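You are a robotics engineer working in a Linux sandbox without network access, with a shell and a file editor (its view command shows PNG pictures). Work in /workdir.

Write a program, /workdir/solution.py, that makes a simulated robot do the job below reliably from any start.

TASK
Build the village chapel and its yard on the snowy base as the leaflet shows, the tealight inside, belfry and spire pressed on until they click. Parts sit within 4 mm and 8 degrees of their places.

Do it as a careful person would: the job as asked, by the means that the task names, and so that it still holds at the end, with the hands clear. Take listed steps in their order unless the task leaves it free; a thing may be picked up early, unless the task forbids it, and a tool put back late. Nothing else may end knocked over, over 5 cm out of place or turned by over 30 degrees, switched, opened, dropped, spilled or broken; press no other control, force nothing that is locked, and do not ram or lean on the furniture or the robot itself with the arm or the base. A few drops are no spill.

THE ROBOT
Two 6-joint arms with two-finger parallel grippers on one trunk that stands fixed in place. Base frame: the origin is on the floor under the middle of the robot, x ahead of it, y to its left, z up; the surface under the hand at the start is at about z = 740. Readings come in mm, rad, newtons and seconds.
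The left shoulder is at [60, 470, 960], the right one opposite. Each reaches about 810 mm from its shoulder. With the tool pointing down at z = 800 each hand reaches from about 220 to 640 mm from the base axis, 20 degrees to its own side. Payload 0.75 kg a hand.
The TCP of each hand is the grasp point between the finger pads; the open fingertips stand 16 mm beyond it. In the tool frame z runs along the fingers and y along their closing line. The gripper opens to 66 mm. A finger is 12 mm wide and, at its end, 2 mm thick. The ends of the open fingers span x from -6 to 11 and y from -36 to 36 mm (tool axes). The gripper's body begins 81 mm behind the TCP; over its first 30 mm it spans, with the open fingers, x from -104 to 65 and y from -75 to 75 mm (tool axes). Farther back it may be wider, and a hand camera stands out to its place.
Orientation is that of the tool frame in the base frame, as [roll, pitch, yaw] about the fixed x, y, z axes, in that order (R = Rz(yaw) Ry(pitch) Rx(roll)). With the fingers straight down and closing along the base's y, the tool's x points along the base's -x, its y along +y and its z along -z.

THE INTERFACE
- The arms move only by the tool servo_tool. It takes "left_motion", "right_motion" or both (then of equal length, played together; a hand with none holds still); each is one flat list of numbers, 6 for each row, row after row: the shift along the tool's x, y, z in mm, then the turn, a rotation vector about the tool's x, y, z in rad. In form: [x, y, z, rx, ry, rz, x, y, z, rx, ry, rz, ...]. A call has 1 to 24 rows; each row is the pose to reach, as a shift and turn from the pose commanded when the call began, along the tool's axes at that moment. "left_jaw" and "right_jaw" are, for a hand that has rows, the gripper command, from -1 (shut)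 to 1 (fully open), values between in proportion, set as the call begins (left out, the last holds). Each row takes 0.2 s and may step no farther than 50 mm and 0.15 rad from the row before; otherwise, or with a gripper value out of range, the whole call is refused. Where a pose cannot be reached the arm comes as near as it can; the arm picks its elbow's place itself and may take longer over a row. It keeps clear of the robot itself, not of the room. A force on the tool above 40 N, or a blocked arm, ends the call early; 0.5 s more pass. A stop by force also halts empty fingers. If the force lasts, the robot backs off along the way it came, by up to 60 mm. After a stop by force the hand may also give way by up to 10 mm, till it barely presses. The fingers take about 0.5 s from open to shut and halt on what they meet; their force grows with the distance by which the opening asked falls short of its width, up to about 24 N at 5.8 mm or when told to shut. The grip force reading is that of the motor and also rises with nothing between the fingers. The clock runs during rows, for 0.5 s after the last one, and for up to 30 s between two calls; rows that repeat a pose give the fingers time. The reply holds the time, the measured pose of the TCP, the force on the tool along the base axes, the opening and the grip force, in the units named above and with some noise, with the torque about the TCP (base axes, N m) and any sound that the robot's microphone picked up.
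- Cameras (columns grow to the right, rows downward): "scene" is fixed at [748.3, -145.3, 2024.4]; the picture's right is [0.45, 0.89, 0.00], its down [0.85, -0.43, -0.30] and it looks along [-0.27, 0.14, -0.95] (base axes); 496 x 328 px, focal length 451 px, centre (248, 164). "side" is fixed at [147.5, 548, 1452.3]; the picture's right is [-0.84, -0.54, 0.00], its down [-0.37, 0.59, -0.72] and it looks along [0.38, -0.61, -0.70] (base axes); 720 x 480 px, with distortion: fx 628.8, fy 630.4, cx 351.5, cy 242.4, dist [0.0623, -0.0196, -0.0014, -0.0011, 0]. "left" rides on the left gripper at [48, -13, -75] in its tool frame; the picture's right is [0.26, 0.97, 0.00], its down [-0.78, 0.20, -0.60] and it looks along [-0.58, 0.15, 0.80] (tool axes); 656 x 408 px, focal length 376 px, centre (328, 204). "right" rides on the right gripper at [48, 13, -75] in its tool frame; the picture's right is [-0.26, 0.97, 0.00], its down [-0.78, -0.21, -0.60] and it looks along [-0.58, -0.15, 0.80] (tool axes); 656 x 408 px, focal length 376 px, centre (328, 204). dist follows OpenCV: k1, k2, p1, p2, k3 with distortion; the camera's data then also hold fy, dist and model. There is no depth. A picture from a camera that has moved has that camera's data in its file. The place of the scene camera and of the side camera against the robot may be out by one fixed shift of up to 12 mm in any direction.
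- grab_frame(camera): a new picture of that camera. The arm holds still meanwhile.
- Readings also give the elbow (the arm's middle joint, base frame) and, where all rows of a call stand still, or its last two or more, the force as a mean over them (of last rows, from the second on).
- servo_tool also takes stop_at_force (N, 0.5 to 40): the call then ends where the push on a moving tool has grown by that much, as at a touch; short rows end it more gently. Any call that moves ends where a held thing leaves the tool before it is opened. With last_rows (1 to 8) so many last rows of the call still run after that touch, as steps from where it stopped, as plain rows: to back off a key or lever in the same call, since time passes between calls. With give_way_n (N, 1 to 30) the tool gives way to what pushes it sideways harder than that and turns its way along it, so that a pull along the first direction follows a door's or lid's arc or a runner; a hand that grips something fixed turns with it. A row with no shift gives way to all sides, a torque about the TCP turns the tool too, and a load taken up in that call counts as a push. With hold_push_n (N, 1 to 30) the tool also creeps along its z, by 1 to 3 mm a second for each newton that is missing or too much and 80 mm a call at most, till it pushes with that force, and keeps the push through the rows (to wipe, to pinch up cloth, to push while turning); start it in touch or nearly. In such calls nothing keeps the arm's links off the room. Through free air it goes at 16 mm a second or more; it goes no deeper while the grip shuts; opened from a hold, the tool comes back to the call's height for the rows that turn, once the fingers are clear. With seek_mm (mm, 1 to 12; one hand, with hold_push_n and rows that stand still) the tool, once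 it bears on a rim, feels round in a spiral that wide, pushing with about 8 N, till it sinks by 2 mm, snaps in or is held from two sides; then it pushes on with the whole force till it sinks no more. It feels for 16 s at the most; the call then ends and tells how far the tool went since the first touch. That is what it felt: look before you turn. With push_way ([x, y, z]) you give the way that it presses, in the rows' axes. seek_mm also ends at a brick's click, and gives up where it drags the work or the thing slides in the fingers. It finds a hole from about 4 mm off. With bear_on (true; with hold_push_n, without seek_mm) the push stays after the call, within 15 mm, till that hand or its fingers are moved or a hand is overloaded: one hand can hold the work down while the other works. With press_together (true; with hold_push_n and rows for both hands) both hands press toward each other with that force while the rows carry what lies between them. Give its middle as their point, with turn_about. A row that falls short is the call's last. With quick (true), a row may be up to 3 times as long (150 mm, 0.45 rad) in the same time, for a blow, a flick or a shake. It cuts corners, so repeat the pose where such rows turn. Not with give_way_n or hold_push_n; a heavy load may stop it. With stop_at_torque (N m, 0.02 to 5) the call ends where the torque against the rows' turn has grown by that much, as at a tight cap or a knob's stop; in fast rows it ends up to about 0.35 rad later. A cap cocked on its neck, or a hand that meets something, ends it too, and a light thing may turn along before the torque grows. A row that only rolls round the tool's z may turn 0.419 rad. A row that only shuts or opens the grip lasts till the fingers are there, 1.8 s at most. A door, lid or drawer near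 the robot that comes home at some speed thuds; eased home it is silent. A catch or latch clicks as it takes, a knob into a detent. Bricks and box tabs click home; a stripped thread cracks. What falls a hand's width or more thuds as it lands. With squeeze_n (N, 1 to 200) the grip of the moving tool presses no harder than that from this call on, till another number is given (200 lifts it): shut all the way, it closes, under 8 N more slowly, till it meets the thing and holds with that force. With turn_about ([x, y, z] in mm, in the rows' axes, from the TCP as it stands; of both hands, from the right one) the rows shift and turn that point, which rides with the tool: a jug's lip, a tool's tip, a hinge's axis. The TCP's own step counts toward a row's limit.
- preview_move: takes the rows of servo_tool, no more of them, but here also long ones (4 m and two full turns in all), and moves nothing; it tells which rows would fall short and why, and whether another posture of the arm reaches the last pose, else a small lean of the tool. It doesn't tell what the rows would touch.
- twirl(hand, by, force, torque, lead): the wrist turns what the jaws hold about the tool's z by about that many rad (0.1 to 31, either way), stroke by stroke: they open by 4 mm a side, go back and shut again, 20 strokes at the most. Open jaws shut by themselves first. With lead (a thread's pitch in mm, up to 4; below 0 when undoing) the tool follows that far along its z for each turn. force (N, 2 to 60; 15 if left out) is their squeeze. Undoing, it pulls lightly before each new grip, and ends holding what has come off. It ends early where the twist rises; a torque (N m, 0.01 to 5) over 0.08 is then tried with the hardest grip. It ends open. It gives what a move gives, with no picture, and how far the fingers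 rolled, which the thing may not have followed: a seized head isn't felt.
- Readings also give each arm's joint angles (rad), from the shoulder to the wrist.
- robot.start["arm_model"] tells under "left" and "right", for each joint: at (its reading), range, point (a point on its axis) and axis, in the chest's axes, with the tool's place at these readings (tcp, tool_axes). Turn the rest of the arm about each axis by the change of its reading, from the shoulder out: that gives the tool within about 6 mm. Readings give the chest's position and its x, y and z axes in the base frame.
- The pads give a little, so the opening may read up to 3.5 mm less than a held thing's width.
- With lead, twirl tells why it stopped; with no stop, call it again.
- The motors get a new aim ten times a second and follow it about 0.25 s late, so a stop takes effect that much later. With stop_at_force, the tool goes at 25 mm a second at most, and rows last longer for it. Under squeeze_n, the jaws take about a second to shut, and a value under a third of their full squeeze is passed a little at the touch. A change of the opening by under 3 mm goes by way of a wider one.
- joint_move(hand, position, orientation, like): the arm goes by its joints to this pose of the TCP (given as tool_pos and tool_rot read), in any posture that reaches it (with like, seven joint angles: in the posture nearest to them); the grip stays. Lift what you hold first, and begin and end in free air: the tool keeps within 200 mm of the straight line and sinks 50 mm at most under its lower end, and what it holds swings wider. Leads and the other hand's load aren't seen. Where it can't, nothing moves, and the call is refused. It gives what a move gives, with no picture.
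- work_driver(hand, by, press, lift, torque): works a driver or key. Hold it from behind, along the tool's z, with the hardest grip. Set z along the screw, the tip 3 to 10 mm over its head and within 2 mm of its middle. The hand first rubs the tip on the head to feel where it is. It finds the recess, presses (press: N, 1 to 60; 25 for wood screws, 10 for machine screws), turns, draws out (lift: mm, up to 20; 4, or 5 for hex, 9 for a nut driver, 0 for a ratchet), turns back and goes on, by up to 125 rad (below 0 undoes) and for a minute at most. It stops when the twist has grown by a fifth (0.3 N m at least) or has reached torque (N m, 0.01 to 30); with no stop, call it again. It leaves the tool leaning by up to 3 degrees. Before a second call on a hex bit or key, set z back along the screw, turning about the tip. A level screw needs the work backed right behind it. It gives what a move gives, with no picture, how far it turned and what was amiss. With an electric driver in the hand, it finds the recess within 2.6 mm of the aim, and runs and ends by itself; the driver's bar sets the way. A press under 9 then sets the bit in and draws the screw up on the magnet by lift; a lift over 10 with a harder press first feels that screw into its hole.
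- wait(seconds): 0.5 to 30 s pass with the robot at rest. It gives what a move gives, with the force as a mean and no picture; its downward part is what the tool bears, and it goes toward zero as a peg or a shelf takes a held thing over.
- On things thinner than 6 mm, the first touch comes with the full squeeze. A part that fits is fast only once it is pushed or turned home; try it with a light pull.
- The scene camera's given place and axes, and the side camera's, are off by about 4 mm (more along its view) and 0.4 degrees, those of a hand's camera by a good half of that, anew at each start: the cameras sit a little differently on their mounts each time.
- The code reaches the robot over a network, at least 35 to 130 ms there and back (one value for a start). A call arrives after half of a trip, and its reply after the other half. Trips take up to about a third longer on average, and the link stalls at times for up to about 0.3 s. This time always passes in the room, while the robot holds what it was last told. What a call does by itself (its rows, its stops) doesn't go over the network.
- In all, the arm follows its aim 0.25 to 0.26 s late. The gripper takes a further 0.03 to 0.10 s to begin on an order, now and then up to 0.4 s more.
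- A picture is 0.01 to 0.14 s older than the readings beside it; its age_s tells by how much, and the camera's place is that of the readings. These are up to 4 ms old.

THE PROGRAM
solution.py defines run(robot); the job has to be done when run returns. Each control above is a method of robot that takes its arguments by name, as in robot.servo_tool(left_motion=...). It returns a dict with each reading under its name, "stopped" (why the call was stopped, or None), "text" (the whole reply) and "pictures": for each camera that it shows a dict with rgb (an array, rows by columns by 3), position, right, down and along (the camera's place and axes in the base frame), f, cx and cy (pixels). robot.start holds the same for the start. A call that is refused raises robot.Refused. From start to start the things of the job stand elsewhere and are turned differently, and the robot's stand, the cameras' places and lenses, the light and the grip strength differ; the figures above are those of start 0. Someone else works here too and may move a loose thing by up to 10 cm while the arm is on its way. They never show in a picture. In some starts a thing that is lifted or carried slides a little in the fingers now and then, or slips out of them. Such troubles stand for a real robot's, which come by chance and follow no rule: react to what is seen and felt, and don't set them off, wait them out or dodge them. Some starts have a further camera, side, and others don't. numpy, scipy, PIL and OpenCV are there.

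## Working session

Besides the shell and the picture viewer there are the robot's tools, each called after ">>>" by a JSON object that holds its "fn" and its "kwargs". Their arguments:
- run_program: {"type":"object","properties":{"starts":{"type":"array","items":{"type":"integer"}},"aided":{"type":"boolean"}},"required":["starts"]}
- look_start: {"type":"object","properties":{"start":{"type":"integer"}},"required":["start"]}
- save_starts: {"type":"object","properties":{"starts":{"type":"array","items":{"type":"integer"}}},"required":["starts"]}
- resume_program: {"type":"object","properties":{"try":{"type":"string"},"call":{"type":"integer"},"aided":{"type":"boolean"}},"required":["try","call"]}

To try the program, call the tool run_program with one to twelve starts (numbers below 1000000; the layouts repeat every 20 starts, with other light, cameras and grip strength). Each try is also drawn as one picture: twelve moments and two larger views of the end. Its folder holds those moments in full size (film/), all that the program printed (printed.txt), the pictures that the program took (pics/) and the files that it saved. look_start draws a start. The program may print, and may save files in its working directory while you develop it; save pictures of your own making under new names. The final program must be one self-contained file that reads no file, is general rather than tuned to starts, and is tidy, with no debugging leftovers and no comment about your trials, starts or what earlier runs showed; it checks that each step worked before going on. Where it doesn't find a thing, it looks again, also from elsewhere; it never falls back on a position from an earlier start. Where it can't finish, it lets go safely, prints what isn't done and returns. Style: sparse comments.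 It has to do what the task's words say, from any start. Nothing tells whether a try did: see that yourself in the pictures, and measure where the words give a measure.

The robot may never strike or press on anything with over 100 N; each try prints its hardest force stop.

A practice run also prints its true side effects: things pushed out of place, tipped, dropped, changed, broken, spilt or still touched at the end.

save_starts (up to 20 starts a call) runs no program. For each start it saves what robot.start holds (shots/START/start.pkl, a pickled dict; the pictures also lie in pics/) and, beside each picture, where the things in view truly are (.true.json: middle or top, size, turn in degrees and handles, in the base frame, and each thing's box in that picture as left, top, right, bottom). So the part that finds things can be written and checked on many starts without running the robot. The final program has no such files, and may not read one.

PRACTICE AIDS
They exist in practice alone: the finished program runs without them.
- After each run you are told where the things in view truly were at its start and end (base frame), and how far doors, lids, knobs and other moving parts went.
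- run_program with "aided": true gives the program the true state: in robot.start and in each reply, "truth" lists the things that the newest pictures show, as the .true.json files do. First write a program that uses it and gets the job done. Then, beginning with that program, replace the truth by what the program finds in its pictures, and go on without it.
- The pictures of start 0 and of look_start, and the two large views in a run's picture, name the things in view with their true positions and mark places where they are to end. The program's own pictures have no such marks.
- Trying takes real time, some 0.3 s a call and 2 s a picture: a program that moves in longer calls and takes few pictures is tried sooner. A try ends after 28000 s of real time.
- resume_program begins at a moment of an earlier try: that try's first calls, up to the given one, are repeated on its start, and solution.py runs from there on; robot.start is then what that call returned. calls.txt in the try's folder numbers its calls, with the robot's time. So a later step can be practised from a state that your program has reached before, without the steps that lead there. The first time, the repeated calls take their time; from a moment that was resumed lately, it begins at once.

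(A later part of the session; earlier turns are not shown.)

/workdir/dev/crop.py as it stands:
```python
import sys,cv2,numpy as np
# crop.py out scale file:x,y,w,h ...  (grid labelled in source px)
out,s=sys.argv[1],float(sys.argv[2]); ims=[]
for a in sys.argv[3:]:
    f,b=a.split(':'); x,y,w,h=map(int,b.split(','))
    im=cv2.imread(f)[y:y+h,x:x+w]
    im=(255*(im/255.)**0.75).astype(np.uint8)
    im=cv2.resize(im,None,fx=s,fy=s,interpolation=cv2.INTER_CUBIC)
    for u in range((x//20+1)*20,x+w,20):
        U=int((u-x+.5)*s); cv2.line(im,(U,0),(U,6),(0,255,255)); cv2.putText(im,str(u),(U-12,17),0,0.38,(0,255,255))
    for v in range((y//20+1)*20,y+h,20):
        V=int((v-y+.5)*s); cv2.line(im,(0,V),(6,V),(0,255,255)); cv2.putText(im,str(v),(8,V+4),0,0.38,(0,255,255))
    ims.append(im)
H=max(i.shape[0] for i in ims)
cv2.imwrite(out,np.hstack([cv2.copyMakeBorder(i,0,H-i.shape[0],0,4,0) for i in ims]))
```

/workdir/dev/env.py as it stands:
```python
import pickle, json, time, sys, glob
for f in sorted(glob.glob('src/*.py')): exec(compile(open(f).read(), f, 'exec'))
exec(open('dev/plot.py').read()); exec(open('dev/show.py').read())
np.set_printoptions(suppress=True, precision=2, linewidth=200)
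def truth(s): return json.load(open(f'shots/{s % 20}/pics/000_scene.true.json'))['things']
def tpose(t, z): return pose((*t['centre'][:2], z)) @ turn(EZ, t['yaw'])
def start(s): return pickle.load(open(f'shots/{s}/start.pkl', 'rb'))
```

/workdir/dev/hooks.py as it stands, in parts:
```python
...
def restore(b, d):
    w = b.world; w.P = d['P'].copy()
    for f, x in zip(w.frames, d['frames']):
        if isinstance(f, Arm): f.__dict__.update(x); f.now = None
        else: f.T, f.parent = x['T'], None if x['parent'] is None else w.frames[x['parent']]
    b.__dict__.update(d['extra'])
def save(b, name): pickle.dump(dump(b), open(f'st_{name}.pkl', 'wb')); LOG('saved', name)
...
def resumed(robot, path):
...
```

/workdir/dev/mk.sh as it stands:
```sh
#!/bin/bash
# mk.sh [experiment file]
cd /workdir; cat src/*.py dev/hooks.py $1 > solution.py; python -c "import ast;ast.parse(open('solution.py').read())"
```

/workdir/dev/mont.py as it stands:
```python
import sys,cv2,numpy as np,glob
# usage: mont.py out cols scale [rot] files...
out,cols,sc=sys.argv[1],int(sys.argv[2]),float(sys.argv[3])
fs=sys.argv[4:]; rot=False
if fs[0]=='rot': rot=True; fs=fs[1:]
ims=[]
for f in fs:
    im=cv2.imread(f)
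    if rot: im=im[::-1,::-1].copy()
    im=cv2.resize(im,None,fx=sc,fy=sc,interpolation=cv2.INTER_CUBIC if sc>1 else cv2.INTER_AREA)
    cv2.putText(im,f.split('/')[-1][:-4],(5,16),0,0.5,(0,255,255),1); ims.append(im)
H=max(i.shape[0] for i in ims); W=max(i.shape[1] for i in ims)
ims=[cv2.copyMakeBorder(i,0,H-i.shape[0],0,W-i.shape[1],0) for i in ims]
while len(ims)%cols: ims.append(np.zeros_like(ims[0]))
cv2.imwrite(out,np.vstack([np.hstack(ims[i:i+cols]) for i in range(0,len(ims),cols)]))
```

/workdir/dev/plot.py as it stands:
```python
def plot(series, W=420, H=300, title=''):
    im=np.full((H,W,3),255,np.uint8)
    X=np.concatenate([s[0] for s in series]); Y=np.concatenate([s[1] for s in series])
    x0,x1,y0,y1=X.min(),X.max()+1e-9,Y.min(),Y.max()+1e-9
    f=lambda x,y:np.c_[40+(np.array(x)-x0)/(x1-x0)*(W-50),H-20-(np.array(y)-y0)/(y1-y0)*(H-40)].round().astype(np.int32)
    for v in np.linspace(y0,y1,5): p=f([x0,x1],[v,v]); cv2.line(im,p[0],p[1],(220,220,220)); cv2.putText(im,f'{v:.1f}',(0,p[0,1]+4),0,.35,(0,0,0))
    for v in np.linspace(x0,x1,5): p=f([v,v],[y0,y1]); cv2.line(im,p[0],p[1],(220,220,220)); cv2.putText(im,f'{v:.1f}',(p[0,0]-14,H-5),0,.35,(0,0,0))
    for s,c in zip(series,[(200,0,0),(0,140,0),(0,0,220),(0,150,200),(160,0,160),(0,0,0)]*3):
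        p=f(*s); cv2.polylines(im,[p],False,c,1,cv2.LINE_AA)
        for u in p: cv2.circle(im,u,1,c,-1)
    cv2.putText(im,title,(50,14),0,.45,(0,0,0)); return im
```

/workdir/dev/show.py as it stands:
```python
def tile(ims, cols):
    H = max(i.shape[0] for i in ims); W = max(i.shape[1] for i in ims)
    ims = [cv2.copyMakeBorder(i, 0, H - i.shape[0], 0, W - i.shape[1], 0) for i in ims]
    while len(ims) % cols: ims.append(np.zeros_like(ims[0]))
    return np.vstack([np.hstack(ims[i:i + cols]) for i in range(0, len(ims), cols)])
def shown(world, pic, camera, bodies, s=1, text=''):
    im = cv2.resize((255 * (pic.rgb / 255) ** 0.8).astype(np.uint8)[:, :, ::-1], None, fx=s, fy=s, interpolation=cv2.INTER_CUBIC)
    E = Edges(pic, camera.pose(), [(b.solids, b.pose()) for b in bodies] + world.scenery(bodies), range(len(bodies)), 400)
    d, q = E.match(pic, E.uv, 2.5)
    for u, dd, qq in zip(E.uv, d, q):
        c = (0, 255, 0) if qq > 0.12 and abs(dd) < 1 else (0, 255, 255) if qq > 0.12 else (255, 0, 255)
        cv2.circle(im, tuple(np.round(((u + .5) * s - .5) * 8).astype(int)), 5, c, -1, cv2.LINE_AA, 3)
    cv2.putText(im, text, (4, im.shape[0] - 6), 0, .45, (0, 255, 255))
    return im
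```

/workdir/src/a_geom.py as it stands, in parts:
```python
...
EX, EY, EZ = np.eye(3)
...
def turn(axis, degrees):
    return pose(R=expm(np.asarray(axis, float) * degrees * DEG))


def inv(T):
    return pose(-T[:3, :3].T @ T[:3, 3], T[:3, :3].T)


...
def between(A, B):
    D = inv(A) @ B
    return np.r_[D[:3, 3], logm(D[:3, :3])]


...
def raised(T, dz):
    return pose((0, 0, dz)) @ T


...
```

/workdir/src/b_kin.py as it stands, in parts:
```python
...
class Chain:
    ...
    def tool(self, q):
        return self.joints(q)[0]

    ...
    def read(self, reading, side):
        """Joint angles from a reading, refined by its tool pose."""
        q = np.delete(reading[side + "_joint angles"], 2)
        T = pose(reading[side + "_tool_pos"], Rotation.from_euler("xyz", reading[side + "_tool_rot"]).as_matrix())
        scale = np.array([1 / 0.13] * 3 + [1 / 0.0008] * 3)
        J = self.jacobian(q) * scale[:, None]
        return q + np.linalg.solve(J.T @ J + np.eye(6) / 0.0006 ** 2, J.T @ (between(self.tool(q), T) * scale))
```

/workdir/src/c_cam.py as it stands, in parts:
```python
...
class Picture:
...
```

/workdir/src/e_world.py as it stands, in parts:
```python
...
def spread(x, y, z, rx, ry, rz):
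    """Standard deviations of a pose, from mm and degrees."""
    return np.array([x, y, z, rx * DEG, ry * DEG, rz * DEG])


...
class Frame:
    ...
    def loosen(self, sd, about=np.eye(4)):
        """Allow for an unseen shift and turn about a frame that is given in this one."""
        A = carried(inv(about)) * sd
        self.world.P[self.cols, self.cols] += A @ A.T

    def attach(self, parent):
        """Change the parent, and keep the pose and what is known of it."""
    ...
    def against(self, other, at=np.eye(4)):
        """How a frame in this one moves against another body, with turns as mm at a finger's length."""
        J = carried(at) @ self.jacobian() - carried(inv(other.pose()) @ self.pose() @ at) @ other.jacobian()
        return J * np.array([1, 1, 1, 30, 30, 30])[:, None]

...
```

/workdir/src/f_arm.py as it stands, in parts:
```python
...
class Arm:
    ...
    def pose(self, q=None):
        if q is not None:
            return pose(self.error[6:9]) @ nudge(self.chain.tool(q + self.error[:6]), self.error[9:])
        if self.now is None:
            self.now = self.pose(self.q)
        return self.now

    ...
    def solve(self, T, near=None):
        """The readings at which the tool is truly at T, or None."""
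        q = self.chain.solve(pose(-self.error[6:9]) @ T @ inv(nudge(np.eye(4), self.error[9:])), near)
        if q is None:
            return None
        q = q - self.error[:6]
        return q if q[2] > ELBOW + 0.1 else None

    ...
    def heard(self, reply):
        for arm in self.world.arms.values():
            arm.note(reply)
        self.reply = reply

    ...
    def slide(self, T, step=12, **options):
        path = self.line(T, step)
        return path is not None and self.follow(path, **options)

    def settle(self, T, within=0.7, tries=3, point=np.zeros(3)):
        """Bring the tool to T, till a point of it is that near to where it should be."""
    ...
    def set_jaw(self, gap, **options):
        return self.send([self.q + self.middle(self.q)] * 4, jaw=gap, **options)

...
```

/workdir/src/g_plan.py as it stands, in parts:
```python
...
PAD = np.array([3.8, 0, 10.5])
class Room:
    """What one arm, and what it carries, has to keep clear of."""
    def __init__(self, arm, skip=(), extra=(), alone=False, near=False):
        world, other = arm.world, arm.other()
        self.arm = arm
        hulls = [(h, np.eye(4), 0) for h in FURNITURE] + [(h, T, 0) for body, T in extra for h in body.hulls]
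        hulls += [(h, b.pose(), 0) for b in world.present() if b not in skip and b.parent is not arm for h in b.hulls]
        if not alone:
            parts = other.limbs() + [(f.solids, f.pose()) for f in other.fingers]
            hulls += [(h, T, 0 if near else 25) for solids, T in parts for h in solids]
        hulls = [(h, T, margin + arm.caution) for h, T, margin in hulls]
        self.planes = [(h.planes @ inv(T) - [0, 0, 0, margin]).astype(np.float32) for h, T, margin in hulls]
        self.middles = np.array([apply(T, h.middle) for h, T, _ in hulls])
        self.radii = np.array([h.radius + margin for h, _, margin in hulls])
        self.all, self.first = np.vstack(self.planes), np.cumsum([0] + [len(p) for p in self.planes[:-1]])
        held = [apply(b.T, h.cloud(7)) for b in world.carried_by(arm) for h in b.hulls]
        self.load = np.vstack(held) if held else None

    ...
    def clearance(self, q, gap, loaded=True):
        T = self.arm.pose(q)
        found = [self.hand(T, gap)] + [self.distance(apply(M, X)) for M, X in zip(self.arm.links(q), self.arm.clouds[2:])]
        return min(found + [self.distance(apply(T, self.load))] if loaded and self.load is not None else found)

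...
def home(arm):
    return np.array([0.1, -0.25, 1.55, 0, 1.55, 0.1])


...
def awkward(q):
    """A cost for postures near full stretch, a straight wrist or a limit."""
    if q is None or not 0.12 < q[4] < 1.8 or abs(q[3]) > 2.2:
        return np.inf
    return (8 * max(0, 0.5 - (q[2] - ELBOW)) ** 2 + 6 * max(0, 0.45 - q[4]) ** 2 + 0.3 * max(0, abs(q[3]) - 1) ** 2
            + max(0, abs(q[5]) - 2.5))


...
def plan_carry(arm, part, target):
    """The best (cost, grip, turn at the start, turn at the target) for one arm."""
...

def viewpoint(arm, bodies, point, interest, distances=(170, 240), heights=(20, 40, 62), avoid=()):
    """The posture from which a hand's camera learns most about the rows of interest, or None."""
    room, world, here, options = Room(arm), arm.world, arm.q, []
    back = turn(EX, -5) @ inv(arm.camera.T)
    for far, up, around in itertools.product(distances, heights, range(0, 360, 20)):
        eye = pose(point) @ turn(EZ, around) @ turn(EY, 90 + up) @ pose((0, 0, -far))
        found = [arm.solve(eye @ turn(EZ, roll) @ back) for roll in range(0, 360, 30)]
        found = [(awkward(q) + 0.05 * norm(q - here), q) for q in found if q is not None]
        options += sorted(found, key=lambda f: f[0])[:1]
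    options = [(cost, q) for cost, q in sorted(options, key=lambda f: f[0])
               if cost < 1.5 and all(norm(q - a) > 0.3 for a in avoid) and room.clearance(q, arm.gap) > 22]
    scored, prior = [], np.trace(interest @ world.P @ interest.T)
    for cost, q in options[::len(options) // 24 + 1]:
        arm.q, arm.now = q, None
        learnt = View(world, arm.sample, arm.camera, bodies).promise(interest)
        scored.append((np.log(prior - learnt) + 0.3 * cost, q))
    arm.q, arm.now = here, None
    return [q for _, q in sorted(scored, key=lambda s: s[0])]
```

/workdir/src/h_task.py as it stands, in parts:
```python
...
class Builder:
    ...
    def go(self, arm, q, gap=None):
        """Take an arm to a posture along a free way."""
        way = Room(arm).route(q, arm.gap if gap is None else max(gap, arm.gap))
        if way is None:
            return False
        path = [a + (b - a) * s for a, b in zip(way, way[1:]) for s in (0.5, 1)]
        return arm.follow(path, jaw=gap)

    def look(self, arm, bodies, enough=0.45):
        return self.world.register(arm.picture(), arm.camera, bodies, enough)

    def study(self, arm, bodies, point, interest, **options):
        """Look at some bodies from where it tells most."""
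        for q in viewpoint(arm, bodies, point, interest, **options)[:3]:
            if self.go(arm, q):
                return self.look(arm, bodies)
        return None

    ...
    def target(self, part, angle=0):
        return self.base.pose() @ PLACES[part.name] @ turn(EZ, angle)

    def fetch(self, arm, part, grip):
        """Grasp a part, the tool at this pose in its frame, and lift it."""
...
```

View /workdir/view/p.png

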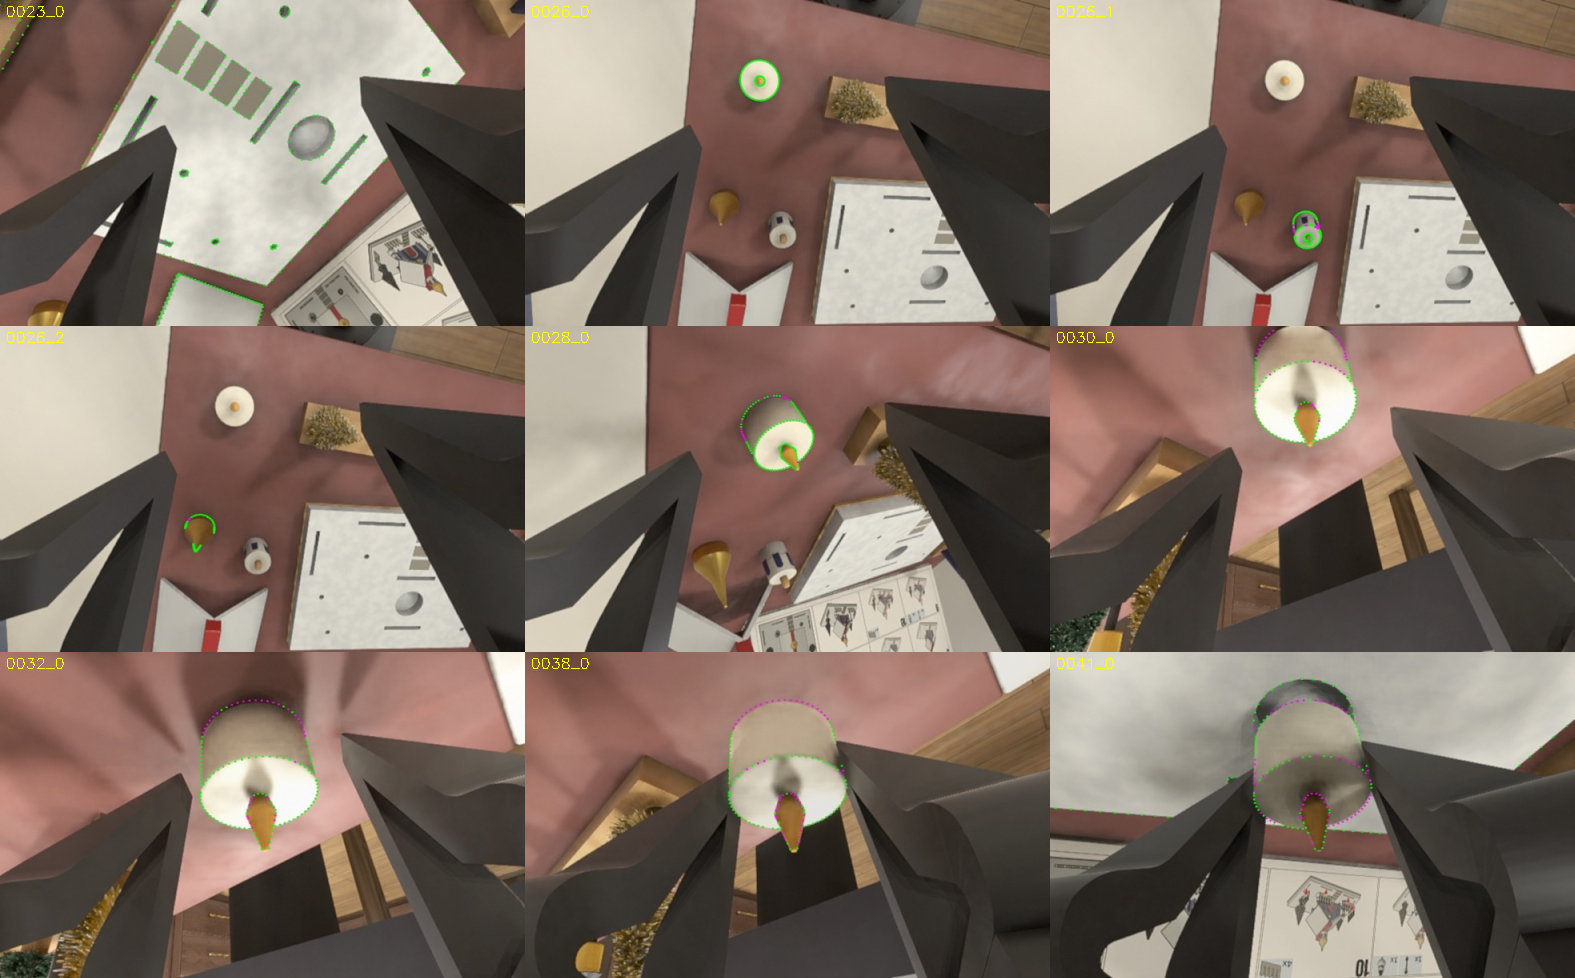

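```bash
cd /workdir; cat >> dev/env.py <<'EOF'
class Fake:
    def __init__(s, st): s.start = st
    Refused = Exception
def LOG(*a): print(*a)
def restore(b, d):
    w = b.world; w.P = d['P'].copy()
    for f, x in zip(w.frames, d['frames']):
        if isinstance(f, Arm): f.__dict__.update(x); f.now = None; f.caution = 0
        else: f.T, f.parent = x['T'], None if x['parent'] is None else w.frames[x['parent']]
    b.__dict__.update(d['extra'])
def state(run, name):
    b = Builder(Fake(pickle.load(open(f'runs/{run}/first.pkl', 'rb')))); restore(b, pickle.load(open(f'runs/{run}/st_{name}.pkl', 'rb'))); return b
def view(run, n, k=0):
    """builder before the fit, picture, camera, bodies"""
    d = pickle.load(open(f'runs/{run}/v/{n:04d}_{k}.pkl', 'rb'))
    b = Builder(Fake(pickle.load(open(f'runs/{run}/first.pkl', 'rb')))); restore(b, d['state'])
    p = d['pic']; p['rgb'] = cv2.imdecode(pickle.load(open(f'runs/{run}/v/{n:04d}_0.pkl', 'rb'))['pic']['rgb'], 1)
    cam = b.world.frames[d['cam']]
    return b, Picture(p), cam, (cam.parent.fingers if d['bodies'][0] == 'finger' else [b.world[x] for x in d['bodies']])
EOF
sed -i "s/        if isinstance(f, Arm): f.__dict__.update(x); f.now = None$/        if isinstance(f, Arm): f.__dict__.update(x); f.now = None; f.caution = 0/" dev/hooks.py
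cat > /tmp/a.py <<'EOF'
exec(open('dev/env.py').read())
b=state('010_start1','hover'); w=b.world; part=w['tealight']; arm=b.left
room=Room(arm); point=part.pose()[:3,3]; print(point, b.right.q)
back = turn(EX, -5) @ inv(arm.camera.T)
for far in (170,240,300):
  for up in (20,40,62):
    row=[]
    for around in range(-180,180,20):
        eye = pose(point) @ turn(EZ, around) @ turn(EY, 90 + up) @ pose((0, 0, -far))
        found = [arm.solve(eye @ turn(EZ, roll) @ back) for roll in range(0, 360, 30)]
        f=[(awkward(q),room.clearance(q,66)) for q in found if awkward(q)<2]
        row.append('%3.0f'%max(c for a,c in f) if f else '  .')
    print(far,up,*row)
EOF
python /tmp/a.py
```

```text
[523.69  -6.07 769.86] [0.78 1.05 0.75 0.01 0.97 0.15]
170 20   .   .   .  -4  -9 -10 -10 -19 -27 -30 -26   .   .   .   .   .   .   .
170 40   .   .   . -15 -17  -7 -14 -36 -23 -22 -36 -39   .   .   .   .   .   .
170 62   .   . -31 -30 -21 -19 -19 -19 -25 -33 -41 -43   .   .   .   .   .   .
240 20   .   .   .  -2  -2   3  13  21  11   9  -5   .   .   .   .   .   .   .
240 40   .   .   .  -4   2  12  -0 -13 -18 -18 -16 -57   .   .   .   .   .   .
240 62   .   . -38  -4  -7 -20 -15 -23 -31 -25 -43 -57   .   .   .   .   .   .
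300 20   .   .   .  10  -2   6  23  28  21  12  -1   .   .   .   .   .   .   .
300 40   .   .   .  25  28  28  28  27  12  19   5   .   .   .   .   .   .   .
300 62   .   .   .   5   5   8   6   8   6 -14 -37 -50   .   .   .   .   .   .
```

```bash
cd /workdir; python - <<'EOF'
p='src/g_plan.py'; s=open(p).read()
s=s.replace("0 if near else 25","0 if near else 12").replace("room.clearance(q, arm.gap) > 22","room.clearance(q, arm.gap) > 15").replace("distances=(170, 240), heights=(20, 40, 62)","distances=(170, 230, 300), heights=(20, 38, 58)")
open(p,'w').write(s)
EOF
cat > dev/x1.py <<'EOF'
def foot(b, part, angle=0):
    return between(b.target(part, angle), part.pose()) * [1, 1, 1, 57.3, 57.3, 57.3]
def doubt(b, part):
    J = part.against(b.base); return np.sqrt(np.diag(J @ b.world.P @ J.T))
def dev(robot):
    b = resumed(robot, '010_start1/st_hover.pkl'); w = b.world
    part = w['tealight']; arm = b.right; ang = -30
    T = lambda dz: raised(b.target(part, ang), dz) @ inv(part.T)
    arm.slide(T(60))
    b.study(b.left, [part, b.base], part.pose()[:3, 3], part.against(b.base), heights=(0, 8, 16))
    arm.slide(T(11)); b.look(arm, [part, b.base])
    b.study(b.left, [part, b.base], part.pose()[:3, 3], part.against(b.base))
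    LOG(foot(b, part, ang), doubt(b, part))
    arm.settle(T(9), 0.4, point=part.T[:3, 3]); b.look(arm, [part, b.base]); b.look(b.left, [part, b.base])
    LOG(foot(b, part, ang), doubt(b, part))
    for dz in (6, 3, 0, -3, -6):
        arm.slide(T(dz), free=False); LOG(dz, foot(b, part, ang))
    b.look(arm, [part, b.base]); b.look(b.left, [part, b.base]);     LOG(foot(b, part, ang), doubt(b, part))
    arm.set_jaw(54); part.attach(b.base); part.loosen(spread(1,1,2,1,1,0)); arm.slide(raised(arm.pose(), 40)); b.look(arm, [part, b.base]); b.look(b.left, [part, b.base]); LOG(foot(b, part, ang), doubt(b, part))
    b.go(arm, home(arm)); save(b, 'tealight')
    part = w['door gable']; arm = b.left
    cost, grip, a0, a1 = plan_carry(arm, part, b.target(part)); LOG(cost, a0, a1); ang = a1 - a0
    b.fetch(arm, part, turn(EZ, a0) @ grip); save(b, 'held')
    b.go(arm, arm.solve(T(60)))
    b.study(b.right, [part, b.base], part.pose()[:3, 3], part.against(b.base), heights=(0, 8, 16))
    arm.slide(T(15)); b.look(arm, [part, b.base])
    b.study(b.right, [part, b.base], part.pose()[:3, 3], part.against(b.base))
    LOG(foot(b, part, ang), doubt(b, part))
    arm.settle(T(13), 0.4, point=part.T[:3, 3]); b.look(arm, [part, b.base]); b.look(b.right, [part, b.base])
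    LOG(foot(b, part, ang), doubt(b, part)); save(b, 'hover')
    for dz in (10, 7, 4, 1):
        arm.slide(T(dz), free=False); LOG(dz, foot(b, part, ang))
    b.look(arm, [part, b.base]); b.look(b.right, [part, b.base]);     LOG(foot(b, part, ang), doubt(b, part))
EOF
dev/mk.sh dev/x1.py; tail -3 runs/010_start1/calls.txt | cut -c1-200
```

```text
39 73.2 s servo_tool
40 74.8 s servo_tool
41 74.9 s grab_frame
```

>>> {"fn": "resume_program", "kwargs": {"try": "010_start1", "call": 41}}

```text
start 1: the program ran to its end; ended at 132 s after 51 calls; force stops 0; side effects: ch front is still touched; picture: runs/011_start1/film.png
truly, at the start (base frame, mm): snowy base middle [502.0, -30.0, 750.0], turned -84.0 degrees; battery tealight middle [329.0, -262.0, 761.0], turned -78.0 degrees; door gable middle [531.0, 197.0, 804.0], turned -86.0 degrees; window gable middle [570.0, 200.0, 804.0], turned -86.0 degrees; chapel wall middle [453.0, 193.0, 778.0], turned -86.0 degrees; chapel wall middle [492.0, 195.0, 778.0], turned -86.0 degrees; snowy roof middle [592.0, -250.0, 784.0], turned -90.0 degrees; picket fence middle [297.0, 183.0, 766.0], turned -86.0 degrees; picket fence middle [336.0, 185.0, 766.0], turned -86.0 degrees; picket fence middle [375.0, 188.0, 766.0], turned -86.0 degrees; picket fence middle [414.0, 190.0, 766.0], turned -86.0 degrees; snowman middle [330.0, 68.0, 776.0], turned -90.0 degrees; brush tree middle [331.0, 8.0, 781.0], turned -90.0 degrees; brush tree middle [331.0, -52.0, 781.0], turned -90.0 degrees; street lantern middle [331.0, -112.0, 790.0], turned -90.0 degrees; tall brush tree middle [331.0, -172.0, 796.0], turned -90.0 degrees
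truly, at the end (base frame, mm): snowy base middle [502.0, -30.0, 750.0], turned -84.0 degrees; battery tealight middle [524.0, -8.0, 770.0], turned 168.0 degrees; door gable middle [487.0, -12.0, 808.0], turned -85.0 degrees; window gable middle [570.0, 200.0, 804.0], turned -86.0 degrees; chapel wall middle [453.0, 193.0, 778.0], turned -86.0 degrees; chapel wall middle [492.0, 195.0, 778.0], turned -86.0 degrees; snowy roof middle [592.0, -250.0, 784.0], turned -90.0 degrees; picket fence middle [297.0, 183.0, 766.0], turned -86.0 degrees; picket fence middle [336.0, 185.0, 766.0], turned -86.0 degrees; picket fence middle [375.0, 188.0, 766.0], turned -86.0 degrees; picket fence middle [414.0, 190.0, 766.0], turned -86.0 degrees; snowman middle [330.0, 68.0, 776.0], turned -90.0 degrees; brush tree middle [331.0, 8.0, 781.0], turned -90.0 degrees; brush tree middle [331.0, -52.0, 781.0], turned -90.0 degrees; street lantern middle [331.0, -112.0, 790.0], turned -90.0 degrees; tall brush tree middle [331.0, -172.0, 796.0], turned -90.0 degrees
```

```bash
cd /workdir; cat runs/011_start1/log.txt | cut -c1-200; python dev/mont.py view/p.png 4 0.62 $(ls runs/011_start1/v/*.jpg | tail -20)
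```

```text
[42 31s]   move right True at [521.6  -8.7 830.3] miss [-1.06 -1.78 -9.09] dq [ -1.   6.  18.  -1. -16.  -3.] F [-0.6  0.3 -2.7] gap 33.9
[43 33s]   move left True at [455.6 107.1 841.5] miss [-1.5   1.27 -4.6 ] dq [ 0.  6.  4. -2. -2.  1.] F [2.  0.  1.1] gap 65.9
[44 34s]   view left tealight:33/68 base:207/211 share 0.86 |u| 2.6 moved [ 1.54  0.85  1.95  0.08 -0.56 -0.06]
[45 36s]   move right True at [521.9  -5.8 792.3] miss [-0.91  1.14  2.02] dq [ 0. -2. -4.  8.  6. -4.] F [-1.3 -1.7  1.7] gap 33.9
[46 36s]   view right tealight:57/127 base:35/38 share 0.56 |u| 0.7 moved [-0.02  0.03  0.01  0.01  0.05  0.  ]
[47 38s]   move left True at [502.2  99.3 854.5] miss [ 1.01 -0.4   0.83] dq [-1.  2. -6. -0.  4. -2.] F [-2.7  2.9  0.9] gap 65.9
[48 39s]   view left tealight:25/86 base:213/216 share 0.79 |u| 1.6 moved [ 0.87 -0.71  0.13 -0.09 -0.17 -0.08]
[48 39s] [-0.78 -1.67 11.71 -0.34  0.08  0.13] [0.25 0.26 0.24 0.14 0.15 0.8 ]
[49 40s]   move right True at [523.2  -6.3 789.5] miss [0.38 0.64 1.17] dq [-0. -2.  1.  2. -3.  2.] F [0.9 1.8 2.2] gap 33.9
[50 41s]   move right True at [522.9  -8.4 788.2] miss [ 0.05 -1.42 -0.09] dq [-0.  1. -2. -5.  8.  4.] F [-6.5 -7.5  0.6] gap 33.9
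[51 41s]   move right True at [522.6  -6.6 787.5] miss [-0.2   0.42 -0.82] dq [-0.  2. -1.  4. -2. -9.] F [4.2 4.5 0.1] gap 33.9
[52 42s]   view right tealight:52/122 base:32/37 share 0.53 |u| 1.8 moved [-0.03  0.    0.    0.01  0.03 -0.  ]
[53 42s]   view left tealight:12/70 base:211/215 share 0.78 |u| 0.5 moved [ 0.04 -0.02 -0.01 -0.01 -0.03  0.01]
[53 42s] [-0.12 -0.47  7.82 -0.08  0.04  0.39] [0.23 0.25 0.23 0.13 0.13 0.8 ]
[54 43s]   move right True at [523.8  -6.6 788. ] miss [0.99 0.37 2.67] dq [-1. -5.  2. -1. -3.  2.] F [-6.6 -6.7  1.9] gap 33.9
[54 43s] 6 [-0.9   0.81  8.69  0.13  0.33 -0.09]
[55 43s]   move right True at [523.8  -6.4 785.1] miss [0.98 0.62 2.82] dq [-1. -3. -3.  1.  0.  1.] F [-5.  -4.2  0.9] gap 33.9
[55 43s] 3 [-1.11  0.66  5.84  0.04  0.31 -0.11]
[56 44s]   move right True at [522.6  -7.2 779.4] miss [-0.21 -0.24  0.13] dq [-0. -3.  7.  1. -5.  0.] F [-5.9 -6.7  1. ] gap 33.9
[56 44s] 0 [ 0.27 -0.1   0.14 -0.01  0.08 -0.02]
[57 45s]   move right True at [524.6  -5.7 780. ] miss [1.8  1.29 3.68] dq [  0.   1. -14.  -3.   7.   2.] F [-8.5 -8.2  0.7] gap 33.9
[57 45s] -3 [-2.04  1.21  0.7   0.24  0.25 -0.09]
[58 45s]   move right True at [523.7  -6.3 776.6] miss [0.9  0.73 3.34] dq [ 0. -2. -7. -1.  6.  0.] F [1.6 2.6 1.8] gap 33.9
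[58 45s] -6 [-1.11  0.57 -2.65  0.12  0.14 -0.01]
[59 46s]   view right tealight:49/91 base:43/50 share 0.65 |u| 1.5 moved [ 0.01 -0.04 -0.08 -0.   -0.02 -0.  ]
[60 48s]   view left tealight:12/54 base:212/215 share 0.83 |u| 0.8 moved [ 0.15  0.15  0.11  0.02 -0.04  0.01]
[60 48s] [-1.1   0.61 -2.39  0.16  0.12 -0.  ] [0.25 0.2  0.23 0.12 0.13 0.8 ]
[62 49s]   move right True at [525.3  -5.8 816. ] miss [ 0.98 -0.34 -2.5 ] dq [ -0.  10. -13.  -3.   7.   0.] F [-0.1  0.2 -2.9] gap 53.6
[63 50s]   view right tealight:28/98 base:74/80 share 0.57 |u| 2.4 moved [ 0.99  0.75 -0.5  -0.11  0.2  -0.  ]
[64 50s]   view left tealight:24/89 base:209/214 share 0.77 |u| 1.4 moved [0.07 0.14 0.11 0.01 0.08 0.01]
[64 51s] [-1.16  0.85 -1.33  0.14  0.69  0.07] [0.4  0.4  0.43 0.44 0.43 0.8 ]
[64 51s] saved tealight
[64 51s] 0.66 0 0
[65 53s]   move left True at [515.9 269.8 888. ] miss [-0.31  1.85 -1.36] dq [-5.  1.  2.  7.  1. -4.] F [ 0.8 -1.   2.2] gap 65.9
[66 53s]   view left door gable:72/117 rack:47/57 share 0.68 |u| 1.4 moved [ 0.73 -1.13  0.07  0.05 -0.11  0.04]
[67 54s]   move left True at [529.7 198.7 886.8] miss [-0.67 -0.41 -0.58] dq [ 3. -1.  2. -7. -2.  3.] F [-5.7  2.   0.3] gap 20.5
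[68 55s]   view left door gable:31/43 rack:11/11 share 0.78 |u| 0.4 moved [-0.14 -0.07 -0.15 -0.03 -0.03  0.  ]
[69 56s]   move left True at [530.3 199.5 857.2] miss [-0.02  0.12  0.01] dq [-0. -0.  1.  1. -0. -3.] F [ 1.5 -0.5  1.8] gap 20.5
[70 56s]   view left door gable:38/57 share 0.67 |u| 0.3 moved [ 0.02  0.03 -0.1   0.   -0.01  0.02]
[71 57s] gap 4.1 32.6 [-0.26  0.37  0.03 -0.    0.   -0.  ]
[72 58s]   move left True at [529.  199.6 889. ] miss [-0.95 -0.   -3.15] dq [ 0.  7. -2.  1.  5.  9.] F [ 1.5  0.4 -3.1] gap 4.1
[73 59s]   view left door gable:35/52 share 0.67 |u| 0.4 moved [ 0.   -0.23  0.11  0.04  0.09  0.3 ]
[73 59s] saved held
[74 60s]   move left True at [516.6  29.4 916.8] miss [30.01 38.33 -4.02] dq [-73. -30.  65. -10. -15. -37.] F [-3.2 15.6 -1. ] gap 4.2
[75 63s]   move right True at [483.4 -36.1 834.9] miss [ 1.69 -1.2   3.91] dq [-3. -8.  2. -1. -0. -5.] F [-4.8 -3.2  1.8] gap 53.6
[76 64s]   view right door gable:116/164 base:104/114 share 0.79 |u| 4.3 moved [-9.6  -0.68  1.44 -0.44  4.51  0.29]
[77 65s]   move left True at [468.  -24.3 878.1] miss [-18.59 -15.18   2.57] dq [ 30.   1.  -8.  24.  15. -20.] F [ 7.5 -3.6  2.7] gap 3.9
[78 65s]   view left door gable:13/29 base:74/75 share 0.84 |u| 1.1 moved [ 0.08  0.15  0.07  0.03 -0.07 -0.08]
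[80 70s]   move right True at [521.3 -76.7 883. ] miss [-0.73  0.76 -0.51] dq [  3.  -6.  10.  -3. -11.   2.] F [-7.7 -2.   1.4] gap 53.7
[81 71s]   view right door gable:133/153 base:218/220 share 0.94 |u| 2.3 moved [ 0.68 -0.47 -0.37 -0.12  0.49  0.09]
[81 71s] [ 19.13 -28.55  15.67  -1.01  -0.64  -3.11] [0.3  0.24 0.27 0.09 0.11 0.09]
[82 72s]   move left True at [483.5 -11.5 872.2] miss [-3.07 -3.12 -1.77] dq [ 4.  1.  7. 14. -9. -0.] F [-0.2 -0.5 -2.1] gap 3.9
[83 72s]   move left True at [485.7 -10.8 875.7] miss [-0.82 -2.48  1.69] dq [ 2.  1. -5.  5. -0.  3.] F [-3.7  3.  -0.8] gap 3.9
[84 73s]   move left True at [485.9  -8.8 872.8] miss [-0.67 -0.38 -1.22] dq [ 2. -0.  4. -4. -4. -1.] F [ 4.5 -3.1  0.3] gap 3.9
[85 73s]   view left door gable:39/53 base:155/155 share 0.93 |u| 1.2 moved [ 0.14  0.04  0.01 -0.04 -0.04 -0.01]
[86 74s]   view right door gable:103/122 base:219/220 share 0.94 |u| 1.1 moved [-0.23  0.2  -0.09 -0.05  0.14 -0.05]
[86 74s] [-0.31 -0.04 11.62  0.25  0.26 -0.14] [0.29 0.19 0.25 0.07 0.1  0.07]
[86 74s] saved hover
[87 74s]   move left True at [486.6  -8.2 868.6] miss [ 0.04  0.01 -2.4 ] dq [ 1.  5. -2. -2. -0. -0.] F [-2.2  1.2  0. ] gap 3.9
[87 74s] 10 [-0.37  0.05  7.6   0.01  0.19 -0.06]
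[88 75s]   move left True at [486.6  -8.9 868.6] miss [ 0.11 -0.68  0.61] dq [ 1.  1. -5. -2.  2.  2.] F [ 5.  -2.9 -0.1] gap 3.9
[88 75s] 7 [ 0.68  0.22  7.62  0.1   0.   -0.02]
[89 76s]   move left True at [487.1  -8.4 865.2] miss [ 0.62 -0.19  0.18] dq [-1.  1. -1.  3. -2. -2.] F [ 0.7 -0.1  1.5] gap 3.9
[89 76s] 4 [ 0.61  0.65  4.19  0.03 -0.18  0.04]
[90 76s]   move left True at [485.9  -8.8 860.3] miss [-0.66 -0.62 -1.74] dq [ 2.  4. -3. -2.  1. -0.] F [-3.8  4.6  2.3] gap 3.9
[90 76s] 1 [ 0.24 -0.7  -0.74  0.01  0.16 -0.16]
[91 77s]   view left door gable:27/47 base:160/160 share 0.90 |u| 1.1 moved [ 0.03  0.09 -0.02  0.01  0.01 -0.01]
[92 78s]   view right door gable:91/102 base:219/220 share 0.96 |u| 1.1 moved [ 0.04  0.07 -0.07  0.05  0.1   0.01]
[92 78s] [ 0.04 -0.81 -0.82  0.06  0.25 -0.18] [0.28 0.18 0.23 0.07 0.09 0.06]
[92 78s] saved end
```

View /workdir/view/p.png

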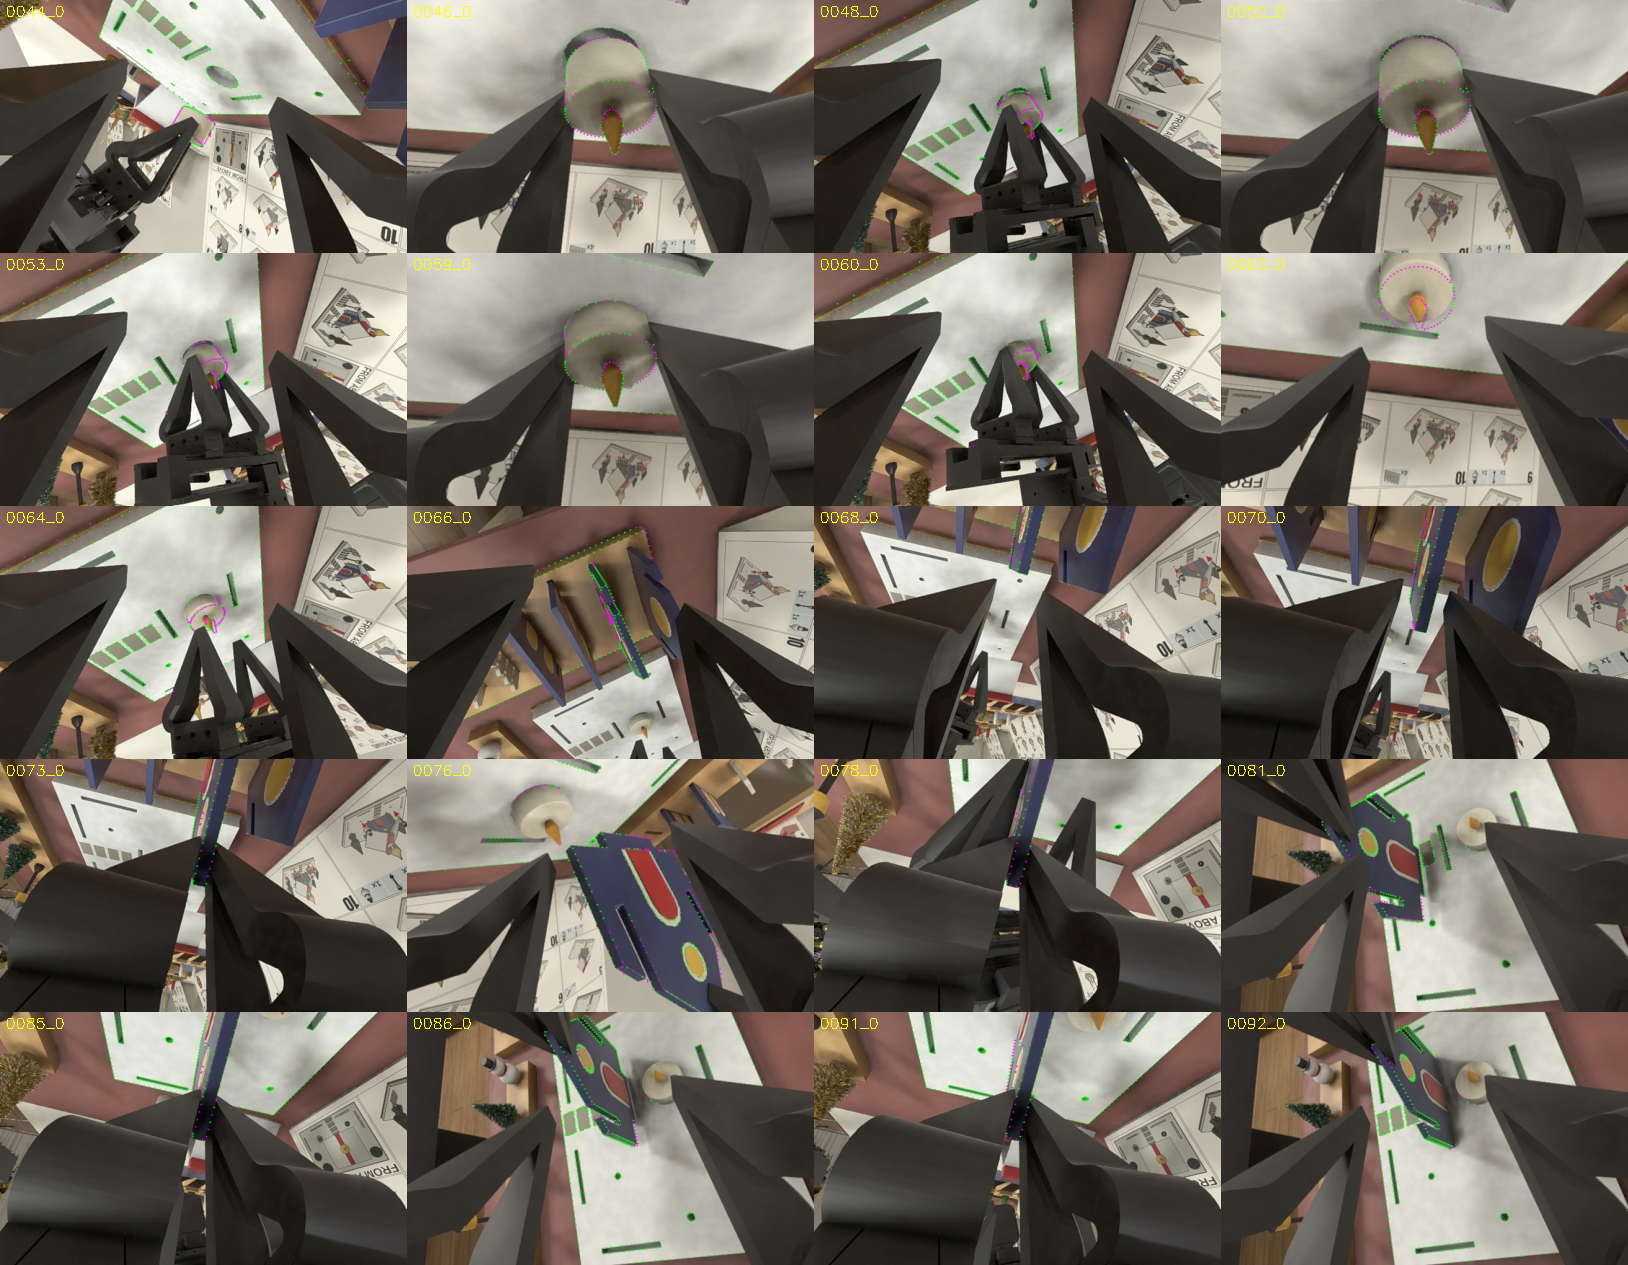

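```bash
cd /workdir; ls runs/011_start1/pics | head -50 | tr '\n' ' '; cat > dev/raw.py <<'EOF'
# raw.py run n... -> view/raw_n.png
import sys,pickle,cv2
for n in sys.argv[2:]:
    cv2.imwrite(f'view/r{n}.png', cv2.imdecode(pickle.load(open(f'runs/{sys.argv[1]}/v/{int(n):04d}_0.pkl','rb'))['pic']['rgb'],1)[:,:,::-1])
EOF
python dev/raw.py 011_start1 76 44 63 46; python dev/crop.py view/p.png 3 view/r76.png:240,110,240,260 view/r44.png:250,100,130,160 view/r63.png:260,0,160,160
```

```text
053_right.json 053_right.png 057_left.json 057_left.png 059_right.json 059_right.png 062_left.json 062_left.png 066_right.json 066_right.png 067_left.json 067_left.png 074_right.json 074_right.png 075_left.json 075_left.png 079_right.json 079_right.png 080_left.json 080_left.png 082_left.json 082_left.png 085_left.json 085_left.png 087_left.json 087_left.png 090_left.json 090_left.png 094_right.json 094_right.png 096_left.json 096_left.png 100_right.json 100_right.png 104_left.json 104_left.png 105_right.json 105_right.png 111_left.json 111_left.png 112_right.json 112_right.png 
```

View /workdir/view/p.png

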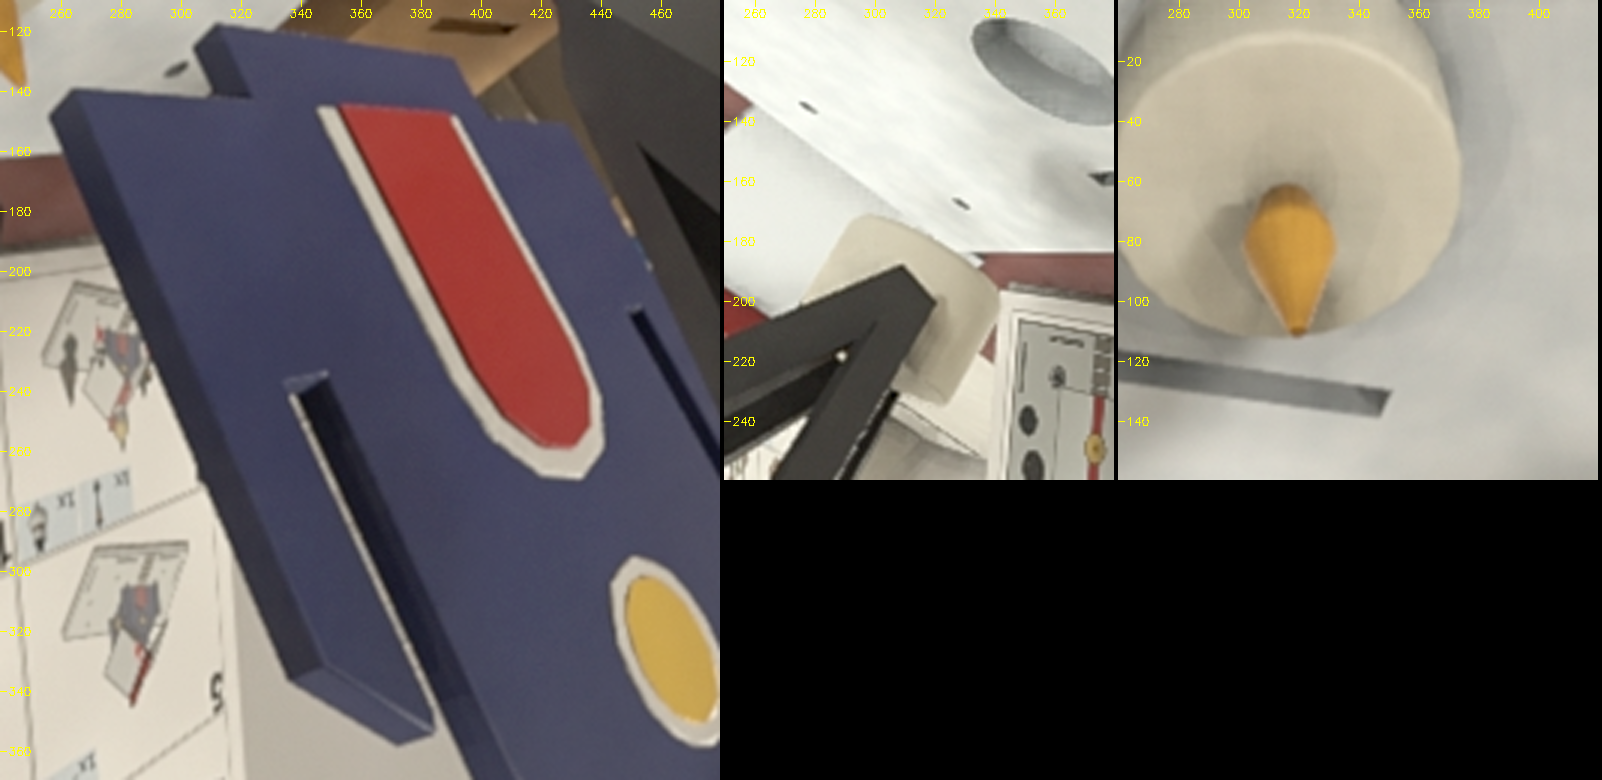

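```bash
cd /workdir; tail -2 runs/011_start1/calls.txt; cat > dev/xh.py <<'EOF'
def foot(b, part, angle=0):
    return between(b.target(part, angle), part.pose()) * [1, 1, 1, 57.3, 57.3, 57.3]
def doubt(b, part):
    J = part.against(b.base); return np.sqrt(np.diag(J @ b.world.P @ J.T))
EOF
cat dev/xh.py >> dev/hooks.py
cat > dev/x1.py <<'EOF'
def dev(robot):
    b = resumed(robot, '011_start1/st_hover.pkl'); w = b.world
    part = w['door gable']; arm = b.left
    T = lambda dz, x=0, y=0: b.target(part) @ pose((x, y, dz)) @ inv(part.T)
    def see(tag):
        part.loosen(spread(.2,.2,.2,1,1,.3), inv(part.T) @ pose(PAD))
        b.look(b.right, [part, b.base]); LOG('###', tag, foot(b, part), arm.force)
    for x, y in ((0, 1.2), (0, -2.2), (1.2, 0), (-2.2, 0), (0, 3.5)):
        arm.settle(T(13, x, y), 0.4, point=part.T[:3, 3]); see(f'hover {x} {y}')
        for dz in (9, 5, 1):
            arm.slide(T(dz, x, y), free=False); LOG('###', dz, foot(b, part), arm.force)
        see('down')
        if y == 3.5:
            R = arm.chain.tool(arm.command)[:3, :3]
            arm.slide(T(10, x, y), free=False)
            r = robot.servo_tool(left_motion=[0.0] * 12, hold_push_n=5, seek_mm=5, push_way=(arm.pose()[:3, :3].T @ -EZ).tolist())
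            arm.heard(r); LOG(r['text']); see('seek')
        else:
            arm.slide(T(14, x, y), free=False)
EOF
dev/mk.sh dev/x1.py
```

```text
91 132.3 s grab_frame
92 132.4 s grab_frame
```

>>> {"fn": "resume_program", "kwargs": {"try": "011_start1", "call": 86}}

```text
start 1: the program ran to its end; ended at 185 s after 47 calls; force stops 0; side effects: ch front is still touched; picture: runs/012_start1/film.png
truly, at the start (base frame, mm): snowy base middle [502.0, -30.0, 750.0], turned -84.0 degrees; battery tealight middle [329.0, -262.0, 761.0], turned -78.0 degrees; door gable middle [531.0, 197.0, 804.0], turned -86.0 degrees; window gable middle [570.0, 200.0, 804.0], turned -86.0 degrees; chapel wall middle [453.0, 193.0, 778.0], turned -86.0 degrees; chapel wall middle [492.0, 195.0, 778.0], turned -86.0 degrees; snowy roof middle [592.0, -250.0, 784.0], turned -90.0 degrees; picket fence middle [297.0, 183.0, 766.0], turned -86.0 degrees; picket fence middle [336.0, 185.0, 766.0], turned -86.0 degrees; picket fence middle [375.0, 188.0, 766.0], turned -86.0 degrees; picket fence middle [414.0, 190.0, 766.0], turned -86.0 degrees; snowman middle [330.0, 68.0, 776.0], turned -90.0 degrees; brush tree middle [331.0, 8.0, 781.0], turned -90.0 degrees; brush tree middle [331.0, -52.0, 781.0], turned -90.0 degrees; street lantern middle [331.0, -112.0, 790.0], turned -90.0 degrees; tall brush tree middle [331.0, -172.0, 796.0], turned -90.0 degrees
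truly, at the end (base frame, mm): snowy base middle [502.0, -31.0, 750.0], turned -84.0 degrees; battery tealight middle [525.0, -8.0, 770.0], turned 168.0 degrees; door gable middle [498.0, -10.0, 819.0], turned -84.0 degrees; window gable middle [570.0, 200.0, 804.0], turned -86.0 degrees; chapel wall middle [453.0, 193.0, 778.0], turned -86.0 degrees; chapel wall middle [492.0, 195.0, 778.0], turned -86.0 degrees; snowy roof middle [592.0, -250.0, 784.0], turned -90.0 degrees; picket fence middle [297.0, 183.0, 766.0], turned -86.0 degrees; picket fence middle [336.0, 185.0, 766.0], turned -86.0 degrees; picket fence middle [375.0, 188.0, 766.0], turned -86.0 degrees; picket fence middle [414.0, 190.0, 766.0], turned -86.0 degrees; snowman middle [330.0, 68.0, 776.0], turned -90.0 degrees; brush tree middle [331.0, 8.0, 781.0], turned -90.0 degrees; brush tree middle [331.0, -52.0, 781.0], turned -90.0 degrees; street lantern middle [331.0, -112.0, 790.0], turned -90.0 degrees; tall brush tree middle [331.0, -172.0, 796.0], turned -90.0 degrees
```

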